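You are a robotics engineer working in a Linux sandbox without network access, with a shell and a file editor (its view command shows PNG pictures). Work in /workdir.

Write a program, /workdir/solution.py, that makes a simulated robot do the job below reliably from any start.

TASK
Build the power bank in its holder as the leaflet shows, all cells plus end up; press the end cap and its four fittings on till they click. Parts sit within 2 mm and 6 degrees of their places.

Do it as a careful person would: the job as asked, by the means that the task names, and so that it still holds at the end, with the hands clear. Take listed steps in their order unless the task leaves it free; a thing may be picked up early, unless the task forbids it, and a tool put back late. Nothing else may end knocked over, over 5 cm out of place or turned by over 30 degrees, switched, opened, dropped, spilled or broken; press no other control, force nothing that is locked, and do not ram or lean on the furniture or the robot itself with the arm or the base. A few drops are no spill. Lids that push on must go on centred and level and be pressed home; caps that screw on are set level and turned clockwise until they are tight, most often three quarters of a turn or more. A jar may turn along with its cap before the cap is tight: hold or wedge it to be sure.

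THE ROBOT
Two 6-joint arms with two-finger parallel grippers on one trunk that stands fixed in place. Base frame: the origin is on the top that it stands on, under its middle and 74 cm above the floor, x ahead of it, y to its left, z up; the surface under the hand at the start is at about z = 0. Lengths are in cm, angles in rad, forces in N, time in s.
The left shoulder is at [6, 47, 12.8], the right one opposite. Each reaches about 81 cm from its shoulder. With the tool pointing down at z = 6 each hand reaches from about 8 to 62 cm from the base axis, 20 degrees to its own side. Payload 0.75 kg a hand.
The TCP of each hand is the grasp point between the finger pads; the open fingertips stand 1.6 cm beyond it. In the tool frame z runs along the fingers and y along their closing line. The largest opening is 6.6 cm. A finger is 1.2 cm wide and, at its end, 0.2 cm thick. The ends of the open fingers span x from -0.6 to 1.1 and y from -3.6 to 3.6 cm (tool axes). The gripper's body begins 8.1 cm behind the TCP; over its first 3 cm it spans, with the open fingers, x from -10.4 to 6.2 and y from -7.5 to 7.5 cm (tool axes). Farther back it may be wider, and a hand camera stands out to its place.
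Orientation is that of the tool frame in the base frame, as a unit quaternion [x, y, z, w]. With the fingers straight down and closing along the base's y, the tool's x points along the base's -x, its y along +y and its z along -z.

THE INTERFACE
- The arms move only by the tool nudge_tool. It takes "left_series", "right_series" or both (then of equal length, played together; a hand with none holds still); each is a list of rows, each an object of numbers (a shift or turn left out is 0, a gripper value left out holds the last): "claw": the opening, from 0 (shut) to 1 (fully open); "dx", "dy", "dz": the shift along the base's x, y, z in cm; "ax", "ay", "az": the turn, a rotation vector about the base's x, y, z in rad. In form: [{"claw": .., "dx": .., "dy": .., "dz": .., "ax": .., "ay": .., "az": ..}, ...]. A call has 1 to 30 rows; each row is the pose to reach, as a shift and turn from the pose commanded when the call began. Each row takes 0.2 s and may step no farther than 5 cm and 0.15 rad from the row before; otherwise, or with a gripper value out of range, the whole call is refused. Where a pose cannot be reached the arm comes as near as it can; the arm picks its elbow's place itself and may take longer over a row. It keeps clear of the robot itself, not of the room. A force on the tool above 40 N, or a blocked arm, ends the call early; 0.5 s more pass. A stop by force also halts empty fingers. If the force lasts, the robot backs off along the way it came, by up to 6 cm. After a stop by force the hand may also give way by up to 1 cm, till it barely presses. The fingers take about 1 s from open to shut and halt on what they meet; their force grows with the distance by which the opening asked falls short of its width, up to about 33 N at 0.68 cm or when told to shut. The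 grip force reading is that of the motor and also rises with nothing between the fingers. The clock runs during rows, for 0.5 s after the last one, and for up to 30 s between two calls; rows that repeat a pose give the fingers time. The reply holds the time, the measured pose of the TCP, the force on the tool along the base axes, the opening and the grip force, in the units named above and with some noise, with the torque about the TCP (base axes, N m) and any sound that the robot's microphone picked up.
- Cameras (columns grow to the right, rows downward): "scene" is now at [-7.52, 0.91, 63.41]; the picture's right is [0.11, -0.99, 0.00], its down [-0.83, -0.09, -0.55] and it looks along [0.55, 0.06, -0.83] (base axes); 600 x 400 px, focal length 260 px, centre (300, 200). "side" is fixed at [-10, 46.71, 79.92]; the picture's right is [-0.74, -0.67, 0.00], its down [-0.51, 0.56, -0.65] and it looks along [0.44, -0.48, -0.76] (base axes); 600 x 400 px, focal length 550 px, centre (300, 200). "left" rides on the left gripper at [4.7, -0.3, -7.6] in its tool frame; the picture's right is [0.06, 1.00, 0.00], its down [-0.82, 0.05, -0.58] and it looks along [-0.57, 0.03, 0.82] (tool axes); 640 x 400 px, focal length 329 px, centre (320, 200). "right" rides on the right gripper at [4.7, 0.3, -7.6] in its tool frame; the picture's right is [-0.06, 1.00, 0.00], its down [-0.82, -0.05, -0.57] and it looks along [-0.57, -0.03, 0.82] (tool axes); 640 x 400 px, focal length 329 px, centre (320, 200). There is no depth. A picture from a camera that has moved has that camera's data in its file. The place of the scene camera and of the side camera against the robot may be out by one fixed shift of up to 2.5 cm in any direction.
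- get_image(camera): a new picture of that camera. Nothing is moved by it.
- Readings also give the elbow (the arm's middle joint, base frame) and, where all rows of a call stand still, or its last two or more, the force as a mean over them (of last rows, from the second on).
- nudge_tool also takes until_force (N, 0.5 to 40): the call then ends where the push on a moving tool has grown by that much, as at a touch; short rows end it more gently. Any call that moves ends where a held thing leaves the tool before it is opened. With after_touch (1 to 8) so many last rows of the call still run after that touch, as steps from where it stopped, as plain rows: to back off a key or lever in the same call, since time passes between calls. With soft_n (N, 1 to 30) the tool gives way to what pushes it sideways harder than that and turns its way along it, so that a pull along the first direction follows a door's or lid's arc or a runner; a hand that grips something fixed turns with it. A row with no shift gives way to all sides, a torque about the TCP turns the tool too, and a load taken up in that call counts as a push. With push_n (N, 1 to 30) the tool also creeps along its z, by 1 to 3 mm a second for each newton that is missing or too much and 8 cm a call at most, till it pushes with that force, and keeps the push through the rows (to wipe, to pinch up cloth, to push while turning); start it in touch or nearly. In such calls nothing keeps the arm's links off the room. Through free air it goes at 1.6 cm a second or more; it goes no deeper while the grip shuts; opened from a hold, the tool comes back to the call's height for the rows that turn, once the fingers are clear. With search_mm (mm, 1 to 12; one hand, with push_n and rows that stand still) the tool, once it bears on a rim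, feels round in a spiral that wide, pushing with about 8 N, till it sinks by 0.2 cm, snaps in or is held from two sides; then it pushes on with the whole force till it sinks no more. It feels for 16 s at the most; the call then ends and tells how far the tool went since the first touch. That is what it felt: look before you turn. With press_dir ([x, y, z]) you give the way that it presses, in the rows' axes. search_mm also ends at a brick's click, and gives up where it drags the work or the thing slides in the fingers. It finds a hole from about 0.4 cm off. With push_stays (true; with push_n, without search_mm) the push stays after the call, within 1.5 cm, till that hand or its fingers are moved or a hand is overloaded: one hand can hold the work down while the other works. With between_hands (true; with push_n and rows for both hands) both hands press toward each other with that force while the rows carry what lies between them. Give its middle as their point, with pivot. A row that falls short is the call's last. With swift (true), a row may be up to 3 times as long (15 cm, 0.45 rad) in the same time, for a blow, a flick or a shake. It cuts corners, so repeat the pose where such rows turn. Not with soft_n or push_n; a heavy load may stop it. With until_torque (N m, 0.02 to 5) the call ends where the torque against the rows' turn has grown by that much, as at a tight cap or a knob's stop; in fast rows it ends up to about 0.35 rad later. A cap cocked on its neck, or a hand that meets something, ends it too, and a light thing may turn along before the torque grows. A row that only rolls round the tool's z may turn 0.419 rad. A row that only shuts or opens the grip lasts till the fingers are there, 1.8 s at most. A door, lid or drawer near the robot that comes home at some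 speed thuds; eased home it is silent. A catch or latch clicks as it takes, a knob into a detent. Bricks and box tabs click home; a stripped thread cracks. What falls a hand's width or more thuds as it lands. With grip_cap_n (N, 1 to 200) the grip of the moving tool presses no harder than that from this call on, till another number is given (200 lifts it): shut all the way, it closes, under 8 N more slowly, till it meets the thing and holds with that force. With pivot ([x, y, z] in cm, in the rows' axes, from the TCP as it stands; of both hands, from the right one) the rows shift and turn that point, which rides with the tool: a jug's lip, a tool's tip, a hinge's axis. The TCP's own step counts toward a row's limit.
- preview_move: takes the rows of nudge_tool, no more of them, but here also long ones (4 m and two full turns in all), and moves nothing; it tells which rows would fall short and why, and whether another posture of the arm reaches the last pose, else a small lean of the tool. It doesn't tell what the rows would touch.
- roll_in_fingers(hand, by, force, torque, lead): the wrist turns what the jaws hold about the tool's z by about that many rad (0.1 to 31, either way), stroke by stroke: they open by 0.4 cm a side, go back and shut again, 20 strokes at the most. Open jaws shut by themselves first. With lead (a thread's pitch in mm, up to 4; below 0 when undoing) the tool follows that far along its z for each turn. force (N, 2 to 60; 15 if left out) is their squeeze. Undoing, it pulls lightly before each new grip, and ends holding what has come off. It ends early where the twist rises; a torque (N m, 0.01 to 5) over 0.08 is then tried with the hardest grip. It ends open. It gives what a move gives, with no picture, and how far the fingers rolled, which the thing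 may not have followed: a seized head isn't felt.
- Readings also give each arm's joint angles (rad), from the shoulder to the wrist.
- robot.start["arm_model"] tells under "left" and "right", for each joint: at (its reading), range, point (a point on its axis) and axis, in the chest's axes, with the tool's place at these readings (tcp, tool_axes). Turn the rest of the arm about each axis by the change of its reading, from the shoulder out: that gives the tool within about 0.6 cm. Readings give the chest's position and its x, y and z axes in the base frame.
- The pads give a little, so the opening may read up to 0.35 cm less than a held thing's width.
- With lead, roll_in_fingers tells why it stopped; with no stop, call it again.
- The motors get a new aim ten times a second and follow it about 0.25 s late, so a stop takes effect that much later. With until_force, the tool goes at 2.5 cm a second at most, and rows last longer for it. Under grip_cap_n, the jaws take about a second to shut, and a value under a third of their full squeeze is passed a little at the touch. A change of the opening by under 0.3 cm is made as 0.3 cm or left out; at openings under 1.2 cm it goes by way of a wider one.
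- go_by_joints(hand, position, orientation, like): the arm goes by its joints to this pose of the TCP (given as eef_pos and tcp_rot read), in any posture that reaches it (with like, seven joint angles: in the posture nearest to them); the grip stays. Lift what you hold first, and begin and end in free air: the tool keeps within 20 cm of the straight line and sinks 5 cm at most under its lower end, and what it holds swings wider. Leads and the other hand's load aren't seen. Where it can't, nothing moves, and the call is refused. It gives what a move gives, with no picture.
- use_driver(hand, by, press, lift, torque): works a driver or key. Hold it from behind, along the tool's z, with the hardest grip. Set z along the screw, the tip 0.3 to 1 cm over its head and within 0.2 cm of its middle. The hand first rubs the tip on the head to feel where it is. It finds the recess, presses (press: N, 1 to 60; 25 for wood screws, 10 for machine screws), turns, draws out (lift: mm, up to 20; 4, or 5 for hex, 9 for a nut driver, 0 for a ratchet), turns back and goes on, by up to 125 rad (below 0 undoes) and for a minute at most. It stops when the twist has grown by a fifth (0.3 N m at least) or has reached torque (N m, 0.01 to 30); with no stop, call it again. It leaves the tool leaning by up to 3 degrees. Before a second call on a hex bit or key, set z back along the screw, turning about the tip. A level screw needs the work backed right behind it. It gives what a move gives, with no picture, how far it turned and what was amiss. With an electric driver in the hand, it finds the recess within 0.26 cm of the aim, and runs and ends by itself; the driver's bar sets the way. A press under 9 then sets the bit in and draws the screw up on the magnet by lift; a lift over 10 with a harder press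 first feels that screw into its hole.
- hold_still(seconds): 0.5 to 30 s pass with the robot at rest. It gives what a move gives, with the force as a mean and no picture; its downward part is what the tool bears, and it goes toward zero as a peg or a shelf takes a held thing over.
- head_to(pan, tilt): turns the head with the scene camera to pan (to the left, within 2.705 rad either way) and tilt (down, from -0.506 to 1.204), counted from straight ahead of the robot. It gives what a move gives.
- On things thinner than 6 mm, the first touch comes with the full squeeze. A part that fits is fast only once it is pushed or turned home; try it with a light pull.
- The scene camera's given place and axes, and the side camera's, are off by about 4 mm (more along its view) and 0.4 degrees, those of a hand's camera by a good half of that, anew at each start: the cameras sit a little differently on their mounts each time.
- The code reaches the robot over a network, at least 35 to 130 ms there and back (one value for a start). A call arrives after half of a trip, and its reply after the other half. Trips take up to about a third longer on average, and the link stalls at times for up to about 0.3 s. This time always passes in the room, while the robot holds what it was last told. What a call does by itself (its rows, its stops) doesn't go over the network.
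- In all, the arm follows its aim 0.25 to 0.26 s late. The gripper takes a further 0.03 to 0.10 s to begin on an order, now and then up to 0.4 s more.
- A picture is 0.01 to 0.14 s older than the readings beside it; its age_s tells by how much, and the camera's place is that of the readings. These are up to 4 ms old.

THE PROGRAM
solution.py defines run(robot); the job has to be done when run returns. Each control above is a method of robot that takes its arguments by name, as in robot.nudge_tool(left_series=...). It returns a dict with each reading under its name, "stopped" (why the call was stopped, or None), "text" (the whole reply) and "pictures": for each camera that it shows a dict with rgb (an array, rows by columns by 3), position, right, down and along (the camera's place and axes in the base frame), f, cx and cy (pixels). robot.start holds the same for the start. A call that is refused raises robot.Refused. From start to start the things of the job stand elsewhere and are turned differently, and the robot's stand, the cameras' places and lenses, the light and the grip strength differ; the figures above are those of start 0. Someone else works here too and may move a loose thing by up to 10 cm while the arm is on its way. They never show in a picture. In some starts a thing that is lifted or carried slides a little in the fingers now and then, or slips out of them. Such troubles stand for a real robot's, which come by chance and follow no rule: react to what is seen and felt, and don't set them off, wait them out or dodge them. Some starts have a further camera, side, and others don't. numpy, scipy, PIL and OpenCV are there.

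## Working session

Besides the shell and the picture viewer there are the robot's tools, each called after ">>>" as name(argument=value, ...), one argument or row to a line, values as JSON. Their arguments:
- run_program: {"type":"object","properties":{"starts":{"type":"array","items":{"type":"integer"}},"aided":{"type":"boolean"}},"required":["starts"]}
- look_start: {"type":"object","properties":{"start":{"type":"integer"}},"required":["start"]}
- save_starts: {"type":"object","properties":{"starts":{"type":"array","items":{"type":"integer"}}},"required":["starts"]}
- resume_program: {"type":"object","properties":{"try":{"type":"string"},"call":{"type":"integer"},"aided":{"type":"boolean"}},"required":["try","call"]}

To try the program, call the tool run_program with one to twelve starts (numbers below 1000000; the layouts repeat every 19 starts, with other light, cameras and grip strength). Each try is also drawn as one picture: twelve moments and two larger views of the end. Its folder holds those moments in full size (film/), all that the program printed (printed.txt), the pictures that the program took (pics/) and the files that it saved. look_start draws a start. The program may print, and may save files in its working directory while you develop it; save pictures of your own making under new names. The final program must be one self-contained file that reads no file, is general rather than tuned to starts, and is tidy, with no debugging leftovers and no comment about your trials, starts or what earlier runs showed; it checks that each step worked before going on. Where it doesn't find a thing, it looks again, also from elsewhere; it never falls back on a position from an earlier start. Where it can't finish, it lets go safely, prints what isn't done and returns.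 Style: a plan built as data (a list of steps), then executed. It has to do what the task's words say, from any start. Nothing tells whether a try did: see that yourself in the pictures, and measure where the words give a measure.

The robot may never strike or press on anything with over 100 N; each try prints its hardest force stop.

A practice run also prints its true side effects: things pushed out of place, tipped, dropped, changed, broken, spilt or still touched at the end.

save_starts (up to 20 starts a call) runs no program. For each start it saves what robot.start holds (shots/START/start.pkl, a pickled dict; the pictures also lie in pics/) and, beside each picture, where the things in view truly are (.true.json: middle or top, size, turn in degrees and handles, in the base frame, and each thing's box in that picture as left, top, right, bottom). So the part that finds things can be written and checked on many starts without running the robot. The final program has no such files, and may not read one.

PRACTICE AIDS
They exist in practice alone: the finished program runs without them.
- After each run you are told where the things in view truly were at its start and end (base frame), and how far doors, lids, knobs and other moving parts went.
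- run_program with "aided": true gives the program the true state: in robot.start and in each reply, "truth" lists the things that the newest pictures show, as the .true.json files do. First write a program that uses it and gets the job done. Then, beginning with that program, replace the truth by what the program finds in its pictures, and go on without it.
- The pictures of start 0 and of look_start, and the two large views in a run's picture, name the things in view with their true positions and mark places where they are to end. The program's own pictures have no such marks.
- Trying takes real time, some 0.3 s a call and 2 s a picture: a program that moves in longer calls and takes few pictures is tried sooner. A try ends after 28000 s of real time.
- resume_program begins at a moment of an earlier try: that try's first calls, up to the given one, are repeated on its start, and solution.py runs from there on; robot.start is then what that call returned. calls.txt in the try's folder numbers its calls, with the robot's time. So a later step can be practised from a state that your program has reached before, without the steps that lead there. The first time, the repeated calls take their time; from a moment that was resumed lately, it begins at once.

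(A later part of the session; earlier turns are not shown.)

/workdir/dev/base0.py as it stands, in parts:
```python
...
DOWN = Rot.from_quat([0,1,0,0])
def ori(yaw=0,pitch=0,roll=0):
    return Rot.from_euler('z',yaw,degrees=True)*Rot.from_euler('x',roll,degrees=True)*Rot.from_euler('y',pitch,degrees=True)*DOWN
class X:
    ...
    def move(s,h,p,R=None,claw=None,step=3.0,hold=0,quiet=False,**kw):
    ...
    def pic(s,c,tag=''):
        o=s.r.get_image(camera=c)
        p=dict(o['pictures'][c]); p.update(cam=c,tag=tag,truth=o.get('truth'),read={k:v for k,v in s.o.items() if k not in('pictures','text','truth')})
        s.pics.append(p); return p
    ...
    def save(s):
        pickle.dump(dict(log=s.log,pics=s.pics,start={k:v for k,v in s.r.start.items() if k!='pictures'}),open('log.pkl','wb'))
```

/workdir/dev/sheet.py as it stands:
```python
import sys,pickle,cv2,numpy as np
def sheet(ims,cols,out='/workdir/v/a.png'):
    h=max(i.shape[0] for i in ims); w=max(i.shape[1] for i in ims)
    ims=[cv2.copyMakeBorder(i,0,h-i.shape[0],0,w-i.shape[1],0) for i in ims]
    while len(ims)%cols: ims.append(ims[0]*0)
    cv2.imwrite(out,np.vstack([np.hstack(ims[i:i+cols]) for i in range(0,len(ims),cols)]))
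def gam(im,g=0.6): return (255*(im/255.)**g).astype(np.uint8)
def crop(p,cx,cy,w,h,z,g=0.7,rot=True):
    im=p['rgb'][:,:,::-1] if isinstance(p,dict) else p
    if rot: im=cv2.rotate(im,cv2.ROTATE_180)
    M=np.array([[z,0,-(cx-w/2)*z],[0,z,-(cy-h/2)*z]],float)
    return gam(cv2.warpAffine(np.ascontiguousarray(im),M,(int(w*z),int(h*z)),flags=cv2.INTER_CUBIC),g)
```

View /workdir/v/a.png

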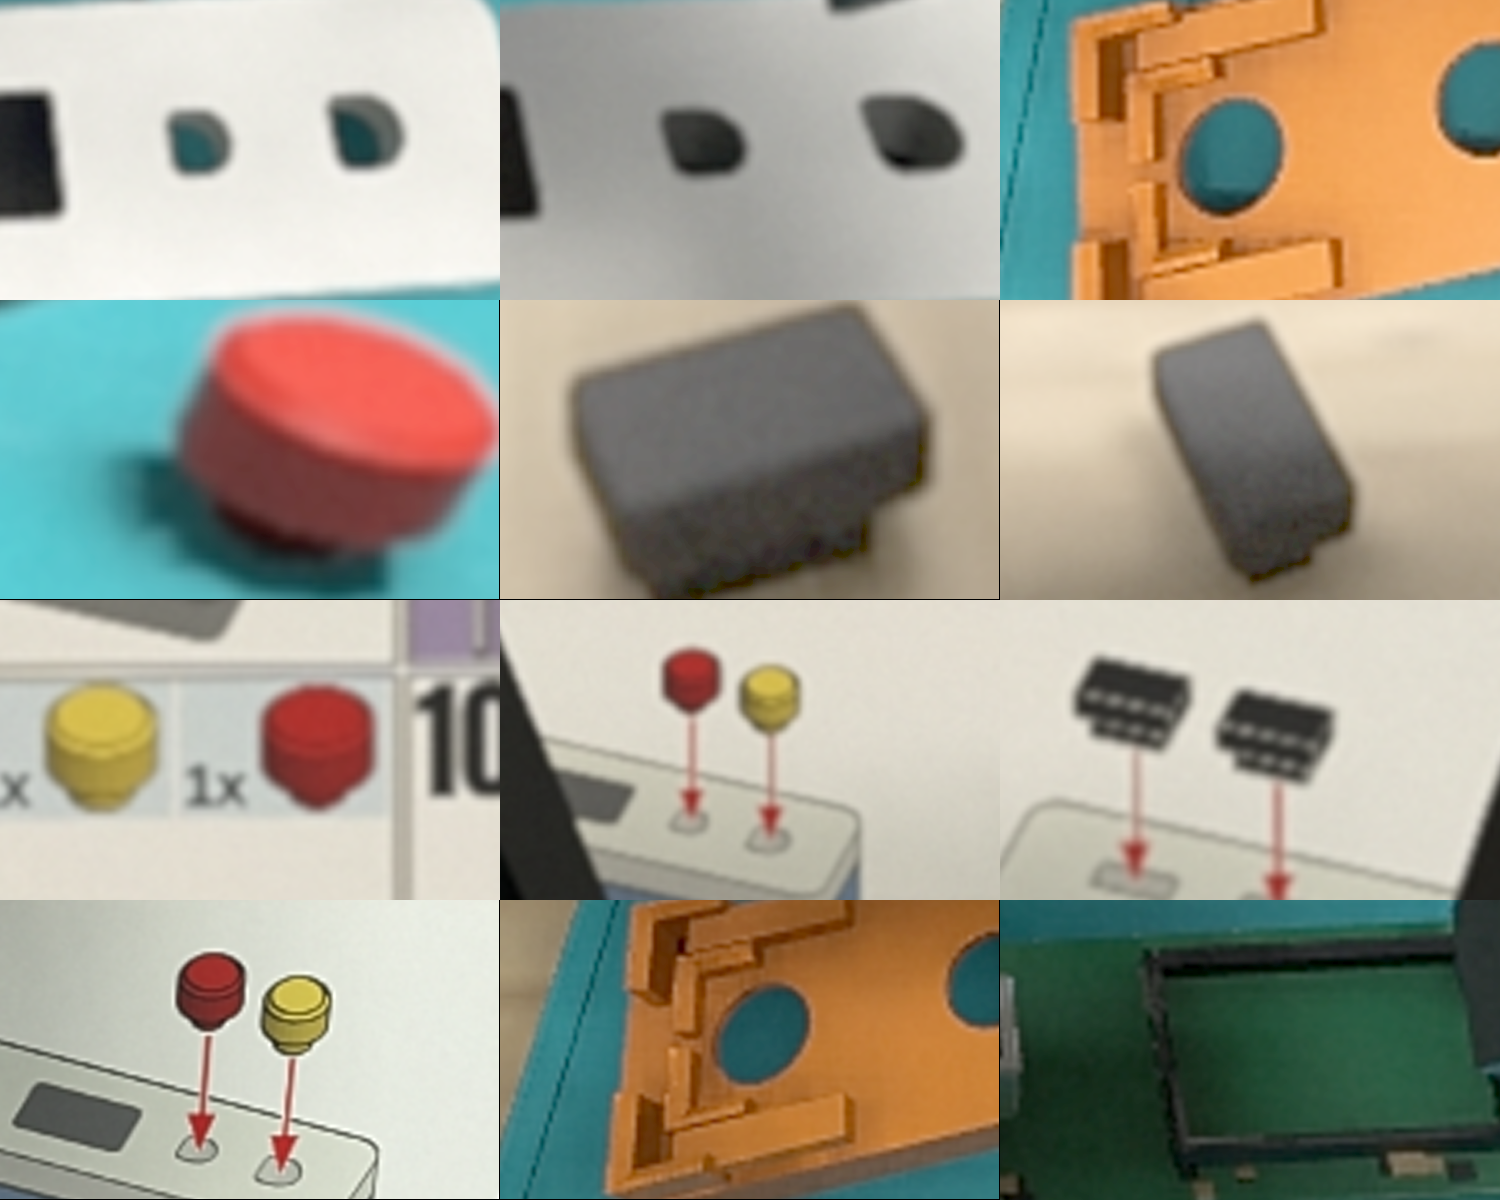

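```bash
cd /workdir; cat > dev/kin0.py <<'EOF'
import numpy as np,pickle
from scipy.spatial.transform import Rotation as Rot
np.set_printoptions(precision=2,suppress=True,linewidth=200)
J=[0,1,3,4,5,6]
class Kin:
    def __init__(s,start,h):
        m=start['arm_model'][h]
        s.at=np.array(m['at'])[J]; s.pt=np.array(m['point'])[J]+np.array([0,0,12.8]); s.ax=np.array(m['axis'])[J]
        s.ax/=np.linalg.norm(s.ax,axis=1)[:,None]
        s.tcp=np.array(m['tcp'])+[0,0,12.8]; s.R=Rot.from_matrix(np.array(m['tool_axes']).T).as_matrix()
    def fk(s,q):
        R=np.eye(3); t=np.zeros(3); axs=[];pts=[]
        for i in range(6):
            axs.append(R@s.ax[i]); pts.append(R@s.pt[i]+t)
            Q=Rot.from_rotvec(s.ax[i]*(q[i]-s.at[i])).as_matrix()
            t=t+R@(s.pt[i]-Q@s.pt[i]); R=R@Q
        p=R@s.tcp+t
        axs=np.array(axs); Jm=np.vstack([np.cross(axs,p-np.array(pts)).T,axs.T])
        return p,R@s.R,Jm
    def ik(s,p,R,q):
        q=np.array(q,float)
        for i in range(30):
            a,B,Jm=s.fk(q)
            e=np.r_[p-a,Rot.from_matrix(R@B.T).as_rotvec()]
            d=np.linalg.solve(Jm,e); q+=d*min(1,0.3/np.abs(d).max()) if np.abs(d).max()>0 else 0
            if np.abs(d).max()<1e-7: break
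        return q
EOF
python3 -c "
import sys; sys.path.insert(0,'dev')
from kin0 import *
d=pickle.load(open('runs/003_start7/log.pkl','rb'))
K={h:Kin(d['start'],h) for h in ('left','right')}
pq=None
for i,l in enumerate(d['log']):
    h=l['h'];o=l['o'];k=K[h]
    if h!='right': continue
    qr=np.array(o[h+'_joint angles'])[J]
    q=k.ik(np.array(o[h+'_eef_pos']),Rot.from_quat(o[h+'_tcp_rot']).as_matrix(),qr)
    qc=k.ik(l['cmd'][0],Rot.from_quat(l['cmd'][1]).as_matrix(),qr)
    Jm=k.fk(q)[2]; tau=Jm.T@np.r_[np.array(o[h+'_force'])/100,o[h+'_moment']]
    if pq is not None and (i<20 or i>32) and i<70: print(i,'dcmd',np.round((qc-pq)*1000).astype(int),'err',np.round((q-qc)*1000).astype(int),'ik-read',np.round((q-qr)*1000).astype(int),'tau',tau)
    pq=qc
" | sed 's/  */ /g'
```

```text
2 dcmd [ 55 334 -315 0 -20 55] err [ 0 -30 45 -3 -19 0] ik-read [ 0 0 0 -2 1 0] tau [-0.1 2.18 5.95 0.05 4.18 -0.05]
3 dcmd [ -88 135 -127 147 87 -97] err [ 2 -35 52 -2 -28 5] ik-read [-1 0 2 0 -2 -1] tau [ 1.13 1.89 5.27 -0.01 3.83 0.03]
4 dcmd [ 40 -162 320 -147 -252 49] err [-2 13 16 2 -4 -2] ik-read [ 0 1 -1 1 0 0] tau [-0.18 -0.92 -5.56 0.02 -3.8 0.02]
5 dcmd [ 230 -99 84 -354 -72 334] err [ 1 11 16 -1 -10 0] ik-read [ 1 0 0 0 0 -1] tau [ 0.57 -0.54 -4.75 -0.45 -3.37 -0.03]
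6 dcmd [ -188 116 -258 353 230 -1077] err [ -2 -22 29 13 -12 -4] ik-read [-1 -3 3 0 -2 -2] tau [0.47 2.11 5.79 0.08 3.74 0.07]
7 dcmd [ -8 2 -3 -1 1 -793] err [ -7 -3 -6 23 23 -12] ik-read [ 1 1 -1 0 1 -2] tau [ 0.03 1.7 4.87 -0.12 3.2 0.05]
8 dcmd [-140 -319 612 343 -622 -327] err [ -9 24 -17 22 46 -16] ik-read [ 0 -1 1 2 0 -1] tau [-0.75 -0.43 -4.85 0.29 -2.79 -0.04]
9 dcmd [ 99 -6 -314 -342 648 1857] err [ 0 -19 11 -4 -2 -5] ik-read [-1 0 1 0 -3 0] tau [ 0.1 1.27 4.98 -0.07 2.92 -0.07]
10 dcmd [-421 92 127 101 -75 -444] err [ 2 -20 9 7 3 5] ik-read [ 1 0 1 -1 1 1] tau [ 0.58 -0.17 1.62 0.13 1.35 0.02]
11 dcmd [ 172 -204 420 -340 -533 331] err [ -7 4 2 17 4 -19] ik-read [ 0 0 -1 1 -1 0] tau [-0.09 -0.21 -4.34 -0.35 -2.37 0.03]
12 dcmd [-261 429 -854 326 750 -398] err [ -1 -32 35 7 -9 0] ik-read [ 1 -1 0 -1 2 -2] tau [ 0.76 2.23 5.49 -0.08 3.29 0.05]
13 dcmd [ 433 -665 1284 -533 -927 753] err [ -5 -22 11 10 11 -16] ik-read [ 1 -1 0 1 0 -1] tau [ 0.36 -0.33 -4.17 -0.39 -1.96 0.07]
14 dcmd [ 272 277 -360 12 167 222] err [ -6 -36 22 -6 1 -9] ik-read [ 0 1 0 1 -1 -1] tau [-0.8 1.01 4.39 0.34 2.02 -0.1 ]
15 dcmd [ 151 -135 188 -18 4 171] err [-2 -6 0 -4 7 -6] ik-read [ 0 1 0 1 1 -3] tau [ 0.39 0.41 -3.26 -0.32 -2.44 0.02]
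16 dcmd [ -409 -179 287 1174 -434 -2877] err [-19 -30 -1 3 55 -8] ik-read [ 0 1 1 1 0 -1] tau [ 1.11 0.23 2.89 -0.26 1.31 -0.06]
17 dcmd [ 160 239 -393 -721 498 2338] err [ 6 -32 16 -6 7 2] ik-read [ 0 0 0 0 0 -1] tau [ 0.38 1.08 4.7 0.04 2.19 -0.11]
18 dcmd [-272 -289 -59 0 348 -271] err [-1 0 4 1 10 -1] ik-read [ 1 0 2 0 -2 1] tau [ 0.16 2.09 2.49 -0. -0.08 -0.01]
33 dcmd [-3 4 -7 0 3 -3] err [ 5 -20 23 0 -7 7] ik-read [ 0 -1 2 -1 -2 1] tau [-0.09 2.29 5.83 0.06 3.71 0.07]
34 dcmd [-3 4 -7 0 3 -3] err [ 6 -19 20 0 -6 6] ik-read [ 1 0 -1 -1 0 0] tau [-0.01 2.4 5.78 0.11 3.63 0.06]
35 dcmd [-3 4 -7 0 3 -3] err [ 5 -17 16 0 -4 5] ik-read [ 0 0 0 -1 0 -1] tau [0.49 2.23 5.86 0.27 3.82 0.06]
36 dcmd [-3 4 -7 0 3 -3] err [ 5 -16 17 0 -5 5] ik-read [ 0 0 0 -1 0 -1] tau [0.45 2.13 5.19 0.23 3.32 0.01]
37 dcmd [-3 4 -7 0 3 -3] err [ 6 -15 17 0 -6 6] ik-read [ 1 -2 2 -1 -3 0] tau [0.68 2.22 5.69 0.33 3.7 0.03]
38 dcmd [-3 4 -7 0 3 -3] err [ 8 -18 22 0 -8 8] ik-read [ 1 -1 1 1 -1 0] tau [0.17 2.46 6.03 0.09 3.89 0.02]
39 dcmd [-3 4 -7 0 3 -3] err [ 8 -19 22 0 -7 10] ik-read [-1 0 -1 1 0 1] tau [0.04 2.69 6.06 0.09 3.83 0.01]
40 dcmd [ 3 -4 7 0 -3 3] err [ 4 -12 9 0 -1 6] ik-read [ 0 0 -1 1 0 0] tau [-0.05 1.25 2.45 0.04 1.46 0.01]
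41 dcmd [ 3 -4 7 0 -3 3] err [ 1 -8 2 0 1 3] ik-read [ 0 0 -1 1 0 0] tau [ 0.01 -1.68 -1.46 0.01 -0.26 -0.03]
42 dcmd [ 3 -4 7 0 -3 3] err [-1 -3 -2 0 6 1] ik-read [-1 1 -2 1 1 0] tau [-0.66 -2.22 -3.78 -0.21 -2.05 -0.04]
43 dcmd [ 3 -4 7 0 -3 3] err [ 0 0 -6 0 7 0] ik-read [1 0 0 1 0 0] tau [-0.54 -2.21 -3.61 -0.17 -1.88 -0.04]
44 dcmd [ 3 -4 7 0 -3 3] err [-1 5 -3 1 6 -1] ik-read [-1 0 -1 1 1 0] tau [ 0.26 -2.09 -4.26 0.14 -2.47 -0.04]
45 dcmd [ 3 -4 7 0 -3 3] err [-2 8 -2 0 6 -2] ik-read [-1 -1 0 1 0 -2] tau [-0.1 -1.51 -4.5 0.02 -3. -0.02]
46 dcmd [ 3 -4 7 0 -3 3] err [-2 12 -7 0 6 0] ik-read [ 0 2 -1 1 2 1] tau [-0.38 -1.89 -4.86 -0.11 -3.09 -0.05]
47 dcmd [ 3 -4 7 0 -3 3] err [-1 15 2 -2 3 1] ik-read [ 0 1 0 -1 0 2] tau [-0.18 -1.67 -5.48 -0.01 -3.75 -0. ]
48 dcmd [ 2 7 -12 0 5 2] err [ 1 8 14 -2 -2 3] ik-read [ 1 1 0 -1 0 2] tau [-0.33 2.15 2. -0.11 0.51 -0.02]
49 dcmd [ 2 7 -12 0 5 2] err [-2 1 17 0 -5 0] ik-read [ 0 2 -2 0 1 2] tau [ 0.09 3.13 4.78 0.06 2.37 -0.05]
50 dcmd [ 2 7 -13 0 5 2] err [-1 -6 15 -1 -3 1] ik-read [ 1 1 -1 0 1 0] tau [-0.62 2.93 5.29 -0.25 2.95 -0.03]
51 dcmd [ 2 8 -13 0 5 2] err [ -2 -15 22 0 -7 0] ik-read [-1 0 2 1 -1 1] tau [-0.7 2.66 5.63 -0.22 3.42 -0.04]
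52 dcmd [ 2 8 -13 0 5 2] err [ 0 -20 23 0 -7 2] ik-read [ 1 -1 0 1 0 2] tau [-0.3 2.67 5.94 -0.04 3.77 -0.04]
53 dcmd [ 2 8 -13 0 5 2] err [ -2 -19 22 0 -8 0] ik-read [ 1 -1 2 1 0 0] tau [-0.32 2.94 6.37 -0.05 4.02 -0.02]
54 dcmd [ 2 8 -13 0 6 2] err [ -2 -19 25 0 -10 0] ik-read [ 0 0 2 1 -2 1] tau [-0.25 2.92 6.58 -0.05 4.28 -0.04]
55 dcmd [ 2 8 -14 0 6 2] err [ -3 -21 28 -1 -10 -1] ik-read [0 0 2 0 0 1] tau [ 0.03 2.8 6.08 0.06 3.91 -0.03]
56 dcmd [-2 -8 14 0 -6 -2] err [ -1 -13 14 -1 -4 1] ik-read [0 0 1 0 0 1] tau [-0.34 0.91 3.22 -0.03 2.47 0.01]
57 dcmd [-2 -8 13 0 -6 -2] err [ 1 -6 6 -1 -3 3] ik-read [ 0 -1 3 0 -2 1] tau [-0.17 -2.57 -3.67 0.01 -1.78 -0. ]
58 dcmd [-2 -8 13 0 -5 -2] err [ 3 5 -10 -1 7 5] ik-read [ 0 2 -2 0 2 1] tau [ 0.25 -2.12 -3.75 0.17 -2.15 0.03]
59 dcmd [-2 -8 13 0 -5 -2] err [ 4 11 4 -1 0 6] ik-read [ 0 1 -1 -1 -1 2] tau [-0.36 -1.56 -4.88 -0.11 -3.37 0.03]
60 dcmd [-2 -8 13 0 -5 -2] err [ 4 18 6 -1 -2 6] ik-read [ 1 0 1 0 -2 0] tau [ 0.61 -1.42 -5.77 0.27 -4.24 0.04]
61 dcmd [-2 -7 13 0 -5 -2] err [ 4 22 5 -1 0 7] ik-read [0 1 0 0 1 1] tau [ 0.3 -1.53 -6.05 0.19 -4.4 0.01]
62 dcmd [-2 -7 12 0 -5 -2] err [ 3 21 4 0 -1 5] ik-read [ 0 -2 3 1 -2 1] tau [ 0.23 -1.75 -6.15 0.12 -4.32 0.04]
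63 dcmd [-2 -7 12 0 -5 -2] err [ 3 18 8 0 -2 5] ik-read [-1 -2 1 1 -2 0] tau [ 0.5 -1.28 -5.88 0.24 -4.28 0.02]
64 dcmd [ 0 0 -6 0 6 0] err [ 2 18 15 0 -8 4] ik-read [ 1 -1 1 1 -1 0] tau [ 0.02 1.29 -2.23 0.04 -2.79 -0.01]
65 dcmd [ 0 0 -6 0 6 0] err [ 3 19 20 -2 -10 5] ik-read [ 2 0 -1 -1 1 1] tau [-0.28 1.8 -0.72 -0.04 -1.82 0.02]
66 dcmd [ 0 0 -6 0 6 0] err [ 3 19 23 -1 -11 5] ik-read [ 1 -1 0 0 -1 1] tau [0.29 3.75 2.83 0.17 0.26 0.01]
67 dcmd [ 0 0 -6 0 6 0] err [ 3 20 20 0 -6 5] ik-read [ 1 2 -2 1 3 0] tau [-0.09 4.21 3.16 0. 0.32 -0.02]
68 dcmd [ 0 0 -6 0 6 0] err [ 2 19 20 -1 -8 4] ik-read [ 0 1 -2 0 1 1] tau [0.64 3.54 2.82 0.29 0.38 0.03]
69 dcmd [ 0 0 -6 0 7 0] err [ 1 20 18 0 -4 3] ik-read [ 0 1 -3 0 1 1] tau [-0.02 3.44 2.55 0.03 0.19 0.03]
```

```bash
mkdir -p /workdir/src; cd /workdir; cat > src/10_geom.py <<'EOF'
import numpy as np
import cv2
from scipy.ndimage import gaussian_filter1d
from scipy.spatial.transform import Rotation

# ---------------------------------------------------------------- geometry
# Lengths are in cm.  A pose is a 4 x 4 matrix.

EX, EY, EZ = np.eye(3)
DEG = np.pi / 180


def unit(v):
    v = np.asarray(v, float)
    return v / np.maximum(np.linalg.norm(v, axis=-1, keepdims=True), 1e-12)


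def wrap(angle, period=2 * np.pi):
    return (angle + period / 2) % period - period / 2


def pose(t=(0, 0, 0), rot=None):
    T = np.eye(4)
    T[:3, 3] = t
    if rot is not None:
        T[:3, :3] = rot
    return T


def shift(x=0.0, y=0.0, z=0.0):
    return pose((x, y, z))


def spin(axis, angle):
    return pose(rot=Rotation.from_rotvec(np.asarray(axis) * angle).as_matrix())


def flat(x, y, z, yaw=0.0):
    return shift(x, y, z) @ spin(EZ, yaw)


def inv(T):
    return pose(-T[:3, :3].T @ T[:3, 3], T[:3, :3].T)


def apply(T, points):
    return np.asarray(points, float) @ T[:3, :3].T + T[:3, 3]


def step6(v):
    """The pose of a shift and a rotation vector."""
    return pose(v[:3], Rotation.from_rotvec(v[3:]).as_matrix())


def log6(T):
    return np.r_[T[:3, 3], Rotation.from_matrix(T[:3, :3]).as_rotvec()]


def gap6(A, B):
    """Shift and rotation vector, in base axes, that take pose A to pose B."""
    return np.r_[B[:3, 3] - A[:3, 3], Rotation.from_matrix(B[:3, :3] @ A[:3, :3].T).as_rotvec()]


def moved(T, v):
    """Pose T after a shift and a turn about its own origin, both in base axes."""
    return pose(T[:3, 3] + v[:3], Rotation.from_rotvec(v[3:]).as_matrix() @ T[:3, :3])


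def yaw_of(T):
    return np.arctan2(T[1, 0], T[0, 0])


def tilt_of(T):
    return np.arccos(np.clip(T[2, 2], -1, 1))

EOF
cat > src/20_solid.py <<'EOF'

# ---------------------------------------------------------------- shapes

COLOUR = dict(
    wood=(.70, .57, .40), teal=(.12, .58, .63), steel=(.27, .27, .29), base=(.20, .20, .21),
    bore=(.03, .03, .03), brass=(.72, .57, .25), white=(.85, .85, .85), grey=(.45, .45, .45),
    purple=(.45, .30, .68), orange=(.85, .47, .17), green=(.13, .38, .22), blue=(.12, .28, .60),
    red=(.75, .15, .13), yellow=(.85, .75, .27), black=(.10, .10, .10), brown=(.45, .30, .20),
    tin=(.55, .55, .55), gold=(.62, .52, .25), usb=(.15, .25, .55))
SIDE_LIGHT = 0.6


def disc(r, x=0.0, y=0.0, n=24):
    a = np.arange(n) * 2 * np.pi / n
    return np.c_[np.cos(a), np.sin(a)] * r / np.cos(np.pi / n) ** (2 / 3) + (x, y)


def rect(w, h, x=0.0, y=0.0, r=0.0):
    quarters = []
    for k, (sx, sy) in enumerate(((1, 1), (-1, 1), (-1, -1), (1, -1))):
        a = (k + np.linspace(0, 1, 5 if r else 1)) * np.pi / 2
        quarters.append(np.c_[np.cos(a), np.sin(a)] * r + (sx * (w / 2 - r) + x, sy * (h / 2 - r) + y))
    return np.vstack(quarters)


class Slab:
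    """An outline with holes, drawn out from z0 to z1.  `edges` tells which of its edges are fitted:
    t(op), b(ottom), v(ertical), h(ole tops), f(eet of holes)."""

    def __init__(self, outline, z0, z1, colour, holes=(), side=None, wall=None, edges='tbvhf'):
        rings = [np.asarray(outline, float)] + [h[::-1] for h in holes]
        self.a = np.vstack(rings)
        self.e = np.vstack([np.roll(r, -1, 0) - r for r in rings])
        self.before = np.vstack([r - np.roll(r, 1, 0) for r in rings])
        self.in_hole = np.arange(len(self.a)) >= len(rings[0])
        self.z0, self.z1, self.edges = z0, z1, edges
        self.lo, self.hi = np.r_[self.a.min(0), z0], np.r_[self.a.max(0), z1]
        top = np.array(COLOUR[colour])
        self.paint = np.array([top, np.array(COLOUR[side or colour]) * SIDE_LIGHT,
                               np.array(COLOUR[wall or colour]) * SIDE_LIGHT * 0.8])

    def cast(self, o, d):
        """For rays from o along d: the indices of those that hit, their range and their colour."""
        with np.errstate(divide='ignore', invalid='ignore'):
            t0, t1 = (self.lo - o) / d, (self.hi - o) / d
            leave = np.maximum(t0, t1).min(1)
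            rays = np.flatnonzero((np.minimum(t0, t1).max(1) <= leave) & (leave > 0))
            if not len(rays):
                return rays, rays, np.zeros((0, 3))
            d = d[rays]
            w = self.a - o[:2]
            det = d[:, :1] * self.e[:, 1] - d[:, 1:2] * self.e[:, 0]
            t = (w[:, 0] * self.e[:, 1] - w[:, 1] * self.e[:, 0]) / det
            s = (w[:, 0] * d[:, 1:2] - w[:, 1] * d[:, :1]) / det
            crosses = (s >= 0) & (s < 1)
            z = o[2] + t * d[:, 2:]
            walls = np.where(crosses & (t > 0) & (z >= self.z0) & (z <= self.z1), t, np.inf)
            nearest = walls.argmin(1)
            reach, face = walls.min(1), 1 + self.in_hole[nearest]
            lid = ((self.z1 if o[2] > self.z1 else self.z0) - o[2]) / d[:, 2]
            on_lid = ((crosses & (t > lid[:, None])).sum(1) % 2 == 1) & (lid > 0) & (lid < reach)
        reach, face = np.where(on_lid, lid, reach), np.where(on_lid, 0, face)
        hit = np.isfinite(reach)
        return rays[hit], reach[hit], self.paint[face[hit]]

    def samples(self, eye, pitch):
        """Points along the edges that may show from the eye, with their directions."""
        length = np.linalg.norm(self.e, axis=1)
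        along = np.arange(pitch / 2, length.sum(), pitch)
        k = np.searchsorted(np.cumsum(length), along)
        part = (along - np.cumsum(length)[k]) / length[k] + 1
        xy, way = self.a[k] + self.e[k] * part[:, None], np.c_[unit(self.e[k]), np.zeros(len(k))]
        points, ways = [np.zeros((0, 3))], [np.zeros((0, 3))]
        for key, z, hole in (('t', self.z1, False), ('b', self.z0, False),
                             ('h', self.z1, True), ('f', self.z0, True)):
            if key in self.edges:
                pick = self.in_hole[k] == hole
                points.append(np.c_[xy[pick], np.full(pick.sum(), z)])
                ways.append(way[pick])
        if 'v' in self.edges:
            to_eye = eye[:2] - self.a
            faces = [e[:, 1] * to_eye[:, 0] - e[:, 0] * to_eye[:, 1] > 0 for e in (self.e, self.before)]
            z = np.arange(self.z0 + min(pitch, self.z1 - self.z0) / 2, self.z1, pitch)
            for corner in self.a[(faces[0] != faces[1]) & ~self.in_hole]:
                points.append(np.c_[np.tile(corner, (len(z), 1)), z])
                ways.append(np.tile(EZ, (len(z), 1)))
        return np.vstack(points), np.vstack(ways)


class Body:
    """A shape at a pose."""

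    def __init__(self, name, slabs, T=None):
        self.name, self.slabs, self.T = name, slabs, np.eye(4) if T is None else T

    @property
    def pos(self):
        return self.T[:3, 3]

    def cast(self, origin, dirs, reach, colour):
        """Updates range and colour of those rays that meet this body first."""
        o, d = apply(inv(self.T), origin), dirs @ self.T[:3, :3]
        for slab in self.slabs:
            rays, t, paint = slab.cast(o, d)
            first = t < reach[rays]
            reach[rays[first]], colour[rays[first]] = t[first], paint[first]

EOF
cat > src/40_fit.py <<'EOF'

# ---------------------------------------------------------------- fitting shapes to pictures

class View:
    """A picture with the pose T of its camera; `hand` holds the fingers that stand in it."""

    def __init__(self, picture, T=None, hand=None):
        self.rgb = np.asarray(picture['rgb'], np.float32) / 255
        self.f = picture['f']
        self.centre = np.array([picture['cx'], picture['cy']]) - 0.5
        self.size = np.array(self.rgb.shape[1::-1])
        axes = np.array([picture[k] for k in ('right', 'down', 'along')], float).T
        self.read = pose(picture['position'], Rotation.from_matrix(axes).as_matrix())
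        self.T = self.read.copy() if T is None else T
        self.hand = hand

    @property
    def pos(self):
        return self.T[:3, 3]

    def project(self, points):
        p = apply(inv(self.T), points)
        return p[..., :2] / np.maximum(p[..., 2:], 0.5) * self.f + self.centre

    def rays(self, uv):
        uv = np.asarray(uv, float)
        return np.concatenate([(uv - self.centre) / self.f, np.ones(uv.shape[:-1] + (1,))], -1) @ self.T[:3, :3].T

    def on_level(self, uv, z):
        d = self.rays(uv)
        return self.pos + d * ((z - self.pos[2]) / np.minimum(d[..., 2:], -1e-3))

    def inside(self, uv, margin=0):
        return ((uv >= margin) & (uv <= self.size - 1 - margin)).all(-1)

    def sample(self, uv, image=None):
        uv = np.asarray(uv, np.float32)
        return cv2.remap(self.rgb if image is None else image, uv[..., 0], uv[..., 1], cv2.INTER_LINEAR,
                         borderMode=cv2.BORDER_REPLICATE)

    def look(self, uv, scene):
        """Depth and colour that the scene should show at these pixels."""
        d = self.rays(uv)
        reach = -self.pos[2] / np.minimum(d[:, 2], -1e-3)
        colour = np.tile(COLOUR['wood'], (len(d), 1))
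        for body in scene:
            body.cast(self.pos, d, reach, colour)
        if self.hand is not None:
            self.hand.cast(self, uv, reach, colour)
        return reach, colour


class Edges:
    """The edge points of a body that show in a view, each with the change of colour to expect across it."""

    def __init__(self, view, body, scene, spacing=4.0):
        self.view, self.body = view, body
        eye = apply(inv(body.T), view.pos)
        found = []
        for slab in body.slabs:
            near = np.linalg.norm(np.clip(eye, slab.lo, slab.hi) - eye)
            found.append(slab.samples(eye, spacing * max(near, 6) / view.f))
        self.p, self.way = (np.vstack(part) for part in zip(*found))
        uv, normal, depth = self.project()
        self.keep(view.inside(uv, 4) & (depth > 2))
        uv, normal, depth = self.project()
        n = len(uv)
        probes = np.vstack([uv + normal * s for s in (-0.4, 0.4, -2.0, 2.0)])
        reach, colour = view.look(probes, scene if body in scene else [body, *scene])
        reach, colour = reach.reshape(4, n), colour.reshape(4, n, 3)
        slack = 0.04 + 2.5 * depth / view.f
        shows = (reach[:2].min(0) > depth - slack) & (np.abs(reach[:2] - depth).min(0) < slack)
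        change, wide = colour[1] - colour[0], colour[3] - colour[2]
        alone = np.linalg.norm(change - wide, axis=1) < 0.4 * np.linalg.norm(change, axis=1)
        grey = change.mean(1, keepdims=True)
        hue = [c / (c.mean(1, keepdims=True) + 0.08) for c in colour[:2]]
        tinted = np.linalg.norm(np.diff(hue[1] - hue[0], axis=1), axis=1)[:, None] > 0.3
        self.tint = unit(np.where(tinted, change - 0.7 * grey, change))
        self.contrast = np.abs((change * self.tint).sum(1))
        self.trust = np.where(alone, 1.0, 0.25) * np.where(tinted[:, 0] | (np.abs(grey[:, 0]) > 0.3), 1.0, 0.6)
        free = view.hand.clear(view, uv, depth) if view.hand is not None else True
        self.keep(shows & free & (self.contrast > 0.05))

    def __len__(self):
        return len(self.p)

    def keep(self, which):
        for key in ('p', 'way', 'tint', 'contrast', 'trust'):
            if hasattr(self, key):
                setattr(self, key, getattr(self, key)[which])

    def project(self):
        to_view = inv(self.view.T) @ self.body.T
        p, way = apply(to_view, self.p), self.way @ to_view[:3, :3].T
        depth = np.maximum(p[:, 2:], 0.5)
        along = unit(way[:, :2] - p[:, :2] * way[:, 2:] / depth)
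        return p[:, :2] / depth * self.view.f + self.view.centre, along[:, ::-1] * (1, -1), p[:, 2]

    def slopes(self, span):
        """Offsets across each edge point, and how strongly the picture changes there as expected."""
        uv, normal, _ = self.project()
        s = np.arange(-span - 2, span + 2.1, 0.5)
        line = uv[:, None] + normal[:, None] * s[:, None]
        aside = normal[:, None, ::-1] * (1, -1)
        profile = sum(self.view.sample(line + aside * k) for k in (-1.2, 0, 1.2)) / 3
        slope = gaussian_filter1d(np.einsum('nsc,nc->ns', profile, self.tint), 1.2, axis=1, order=1) * 2
        level = gaussian_filter1d(profile.mean(2), 3.0, axis=1)
        return s, slope, slope / (0.012 + 0.05 * level + 0.06 * self.contrast[:, None])

    def measure(self, span):
        """Finds each point's edge in the picture: where it lies, and how sure that is."""
        uv, normal, _ = self.project()
        s, slope, strength = self.slopes(span)
        mid, left, right = slope[:, 1:-1], slope[:, :-2], slope[:, 2:]
        strength, s = strength[:, 1:-1], s[1:-1]
        score = np.where((mid > left) & (mid >= right) & (strength > 0.12),
                         np.minimum(np.abs(strength), 2.0) ** 0.7 * np.exp(-(s / span) ** 2), 0)
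        row, best = np.arange(len(uv)), score.argmax(1)
        l, m, r = left[row, best], mid[row, best], right[row, best]
        offset = s[best] + np.clip(0.25 * (r - l) / np.maximum(2 * m - l - r, 1e-9), -0.25, 0.25)
        self.seen, self.normal = uv + normal * offset[:, None], normal
        self.sure = np.where(score[row, best] > 0, np.minimum(strength[row, best], 1.0), 0)

    def misfit(self):
        """The pixel errors, and their derivatives by a motion of the body in the camera's frame."""
        p = apply(inv(self.view.T) @ self.body.T, self.p)
        xy = p[:, :2] / p[:, 2:]
        error = ((xy * self.view.f + self.view.centre - self.seen) * self.normal).sum(1)
        by_shift = np.c_[self.normal, -(xy * self.normal).sum(1)] * self.view.f / p[:, 2:]
        return error, np.c_[by_shift, np.cross(p, by_shift)]

    def agreement(self):
        """The share of the expected edges that the picture shows where they should be."""
        if not len(self):
            return 0.0
        self.measure(2.0)
        good = (np.abs(self.misfit()[0]) < 1.0) * np.minimum(self.sure * 3, 1)
        return float((good * self.trust).sum() / self.trust.sum())


def adjoint(T):
    """Carries a small motion (shift, turn) from the frame T into the frame that T is given in."""
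    R, t = T[:3, :3], T[:3, 3]
    return np.block([[R, np.cross(t, R, axisb=0, axisc=0)], [np.zeros((3, 3)), R]])


class Free:
    """An unknown motion of some views and bodies together, about the frame `about`, with its likely size."""

    def __init__(self, members, about, cm, deg):
        self.members, self.about = members, about.copy()
        self.sigma = np.maximum(np.r_[np.broadcast_to(cm, 3), np.broadcast_to(deg, 3) * DEG], 1e-5)
        self.x = np.zeros(6)

    def advance(self, dx):
        motion = self.about @ step6(dx) @ inv(self.about)
        self.about = motion @ self.about
        self.x = self.x + dx
        for member in self.members:
            member.T = motion @ member.T


def solve(edges, frees, scale):
    """One robust Gauss-Newton step; returns the covariance of the unknowns."""
    sigma = np.concatenate([f.sigma for f in frees])
    H = np.diag(sigma ** -2)
    g = np.concatenate([f.x for f in frees]) / sigma ** 2
    for e in edges:
        error, by_motion = e.misfit()
        J = np.hstack([by_motion @ adjoint(inv(e.view.T) @ f.about) * ((e.body in f.members) - (e.view in f.members))
                       for f in frees])
        w = e.sure * e.trust / (1 + (error / scale) ** 2) ** 2 / max(scale, 1.0) ** 2
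        H += J.T @ (J * w[:, None])
        g += J.T @ (w * error)
    covariance = np.linalg.inv(H)
    dx = -covariance @ g
    for k, f in enumerate(frees):
        f.advance(dx[6 * k:6 * k + 6])
    return covariance


def refine(pairs, frees, scene, spans=(6, 4, 2.5, 2)):
    """Moves the unknowns until each (view, body) pair lines up.  Returns the edges and the covariance."""
    edges = []
    for k, span in enumerate(spans):
        if k % 2 == 0:
            edges = [Edges(view, body, scene) for view, body in pairs]
        used = [e for e in edges if len(e)]
        for _ in range(2):
            for e in used:
                e.measure(span)
            for _ in range(2):
                covariance = solve(used, frees, span * 0.45)
    return edges, covariance


def best_slide(edges, reach):
    """The shift in the picture, up to `reach` pixels, at which these edges of one view match best."""
    view = edges[0].view
    uv, normal, _ = (np.concatenate(part) for part in zip(*[e.project() for e in edges]))
    tint, contrast, trust = (np.concatenate([getattr(e, key) for e in edges]) for key in ('tint', 'contrast', 'trust'))
    some = np.arange(len(uv))[::len(uv) // 400 + 1]
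    soft = cv2.GaussianBlur(view.rgb, (0, 0), 1.2)
    steps = np.arange(-reach, reach + 0.1, 1.5)
    slides = np.stack(np.meshgrid(steps, steps), -1).reshape(-1, 2)
    at = uv[some, None] + slides
    across = normal[some, None] * 1.5
    change = np.einsum('nsc,nc->ns', view.sample(at + across, soft) - view.sample(at - across, soft), tint[some])
    score = trust[some] @ np.clip(change / (0.03 + 0.35 * contrast[some, None]), -0.3, 1) / trust[some].sum()
    best = (score * (1 - 0.12 * (slides ** 2).sum(1) / reach ** 2)).argmax()
    return slides[best], score[best]

EOF
cat > dev/vis.py <<'EOF'
import glob,sys,pickle,time
sys.path.insert(0,'/workdir/dev')
from sheet import *
def load(upto='99'):
    src=''.join(open(f).read() for f in sorted(glob.glob('/workdir/src/*.py')) if f.split('/')[-1][:2]<=upto)
    return src
def overlay(view,edges,z=2,box=None,g=0.7,rot=True):
    im=gam((view.rgb[:,:,::-1]*255).astype(np.uint8),g)
    if box is None: box=(0,0,im.shape[1],im.shape[0])
    x0,y0,x1,y1=box
    M=np.array([[z,0,-(x0-0.5)*z-0.5],[0,z,-(y0-0.5)*z-0.5]],float)
    im=cv2.warpAffine(im,M,(int((x1-x0)*z),int((y1-y0)*z)),flags=cv2.INTER_CUBIC)
    for e in edges:
        if not len(e): continue
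        e.measure(2.0); uv,n,_=e.project(); err=e.misfit()[0]
        for p,r,s in zip(uv,err,e.sure):
            q=M@np.r_[p,1]
            c=(0,255,0) if s>0 and abs(r)<0.6 else (0,255,255) if s>0 and abs(r)<1.2 else (0,0,255)
            cv2.circle(im,(int(round(q[0]*16)),int(round(q[1]*16))),16,c,-1,cv2.LINE_AA,4)
    return cv2.rotate(im,cv2.ROTATE_180) if rot else im
def autobox(edges,w,h):
    uv=np.vstack([e.project()[0] for e in edges]); c=(uv.min(0)+uv.max(0))/2
    return (c[0]-w/2,c[1]-h/2,c[0]+w/2,c[1]+h/2)
np.set_printoptions(precision=2,suppress=True,linewidth=200)
EOF
```

```text
(no output)
```

```bash
cd /workdir; cat dev/base0.py > solution.py; cat >> solution.py <<'EOF'
def run(robot):
    x=X(robot)
    _m=x.move
    x.move=lambda *a,**k:_m(*a,**{**k,'quiet':True})
    x.move('left',[30,40,24],DOWN)
    x.move('right',[25,-18,14],DOWN)
    # fingers over bare table
    x.move('right',[8,-14,9],ori(90))
    for c in (1,0.75,0.5,0.3,0.18,0):
        x.move('right',[8,-14,9],claw=c,hold=5); x.pic('right','finger')
    x.move('right',[8,-14,9],claw=1,hold=4)
    x.move('right',[25,-12,16],DOWN)
    H=[30.3,-1.5,2]
    for yaw,pitch,dist in ((0,0,18),(0,15,16),(0,-25,18),(30,-10,18),(60,0,20),(90,0,20),(90,-20,20),(135,0,20),(180,0,19),(180,15,17),(90,0,22),(0,0,24),(-40,0,20),(0,0,30)):
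        x.look('right',H,dist,yaw,pitch,'holder')
    # hysteresis: one pose from many sides
    P=np.array([29,-3,11.]); R=ori(30,0)
    x.move('right',P,R)
    for d in ([2,0,0],[-2,0,0],[0,2,0],[0,-2,0],[0,0,2],[0,0,-2]):
        x.move('right',P+d,R,hold=1); x.pic('right','hyst')
        x.move('right',P,R,hold=1); x.pic('right','hyst')
    for ax in 'xyz':
        for a in (8,-8):
            x.move('right',P,Rot.from_euler(ax,a,degrees=True)*R,hold=1)
            x.move('right',P,R,hold=1); x.pic('right','hyst')
    x.move('right',[28,-20,16],DOWN)
    for pt,dist,yaw,pitch in (([37.8,-21.5,2],16,0,10),([30,-18,1],25,45,0),([25,-12,1],25,90,0),([20,-10,0],28,45,0)):
        x.look('right',pt,dist,yaw,pitch,'far')
    x.move('right',[25,-32,22],DOWN)
    x.move('left',[30,20,20],DOWN)
    for yaw,pitch,dist in ((-90,-10,22),(-60,-20,22),(-90,-25,22),(-120,-15,22)):
        x.look('left',[30.3,2,2],dist,yaw,pitch,'holder')
    x.move('left',[30,20,20],DOWN)
    for pt,dist,yaw,pitch in (([30,14,1],28,0,0),([40,20,1],28,0,0),([30,14,1],28,-60,0),([35,25,1],25,-90,0)):
        x.look('left',pt,dist,yaw,pitch,'far')
    x.save()
EOF
```

```text
(no output)
```

>>> run_program(
  starts=[0],
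)

```text
start 0: the program ran to its end; ended at 132 s after 116 calls; force stops 0; side effects: none; picture: runs/004_start0/film.png
truly, at the start (base frame, cm): purple cell middle [17.3, 20.2, 0.9], turned 93.0 degrees; purple cell middle [6.2, 8.7, 3.3], turned -2.0 degrees; purple cell middle [22.1, 12.0, 3.6], turned 53.0 degrees; purple cell middle [53.1, 27.0, 0.9], turned -90.0 degrees; purple cell middle [32.0, 16.0, 3.9], turned -90.0 degrees; purple cell middle [32.0, 11.8, 3.9], turned -90.0 degrees; orange cell spacer middle [33.1, 31.6, 1.0], turned -105.0 degrees; contact strip middle [45.8, 23.5, 1.1], turned -92.0 degrees; green charge board middle [39.8, 7.5, 1.4], turned -88.0 degrees; charge gauge middle [45.8, 7.5, 1.3], turned -90.0 degrees; blue aluminium sleeve middle [42.8, -7.0, 3.8], turned -66.0 degrees; white end cap middle [37.8, -21.5, 1.5], turned -90.0 degrees; rubber port cover middle [20.4, 4.5, 0.9], turned -1.0 degrees; rubber port cover middle [17.5, -0.7, 0.6], turned -4.0 degrees; red power button middle [27.9, -20.4, 0.9], turned -126.0 degrees; yellow torch lens middle [23.5, -3.5, 0.9], turned -32.0 degrees
truly, at the end (base frame, cm): purple cell middle [17.3, 20.2, 0.9], turned 93.0 degrees; purple cell middle [6.2, 8.7, 3.3], turned -2.0 degrees; purple cell middle [22.1, 12.0, 3.6], turned 53.0 degrees; purple cell middle [53.1, 27.0, 0.9], turned -90.0 degrees; purple cell middle [32.0, 16.0, 3.9], turned -90.0 degrees; purple cell middle [32.0, 11.8, 3.9], turned -90.0 degrees; orange cell spacer middle [33.1, 31.6, 1.0], turned -105.0 degrees; contact strip middle [45.8, 23.5, 1.1], turned -92.0 degrees; green charge board middle [39.8, 7.5, 1.4], turned -88.0 degrees; charge gauge middle [45.8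, 7.5, 1.3], turned -90.0 degrees; blue aluminium sleeve middle [42.8, -7.0, 3.8], turned -66.0 degrees; white end cap middle [37.8, -21.5, 1.5], turned -90.0 degrees; rubber port cover middle [20.4, 4.5, 0.9], turned -1.0 degrees; rubber port cover middle [17.5, -0.7, 0.6], turned -4.0 degrees; red power button middle [27.9, -20.4, 0.9], turned -126.0 degrees; yellow torch lens middle [23.5, -3.5, 0.9], turned -32.0 degrees
```

```bash
cd /workdir; python3 -c "
import sys; sys.path.insert(0,'dev')
from sheet import *
d=pickle.load(open('runs/004_start0/log.pkl','rb'))
P=d['pics']
print([(i,p['tag'][0],p['read'][p['cam']+'_width']) for i,p in enumerate(P[:6])],len(P))
ims=[gam(P[i]['rgb'][:,:,::-1],0.6) for i in (0,2,4,5,6,8)]
sheet(ims,3)
"
```

```text
[(0, 'f', 6.61), (1, 'f', 5.0), (2, 'f', 3.29), (3, 'f', 1.99), (4, 'f', 1.19), (5, 'f', 0.0)] 50
```

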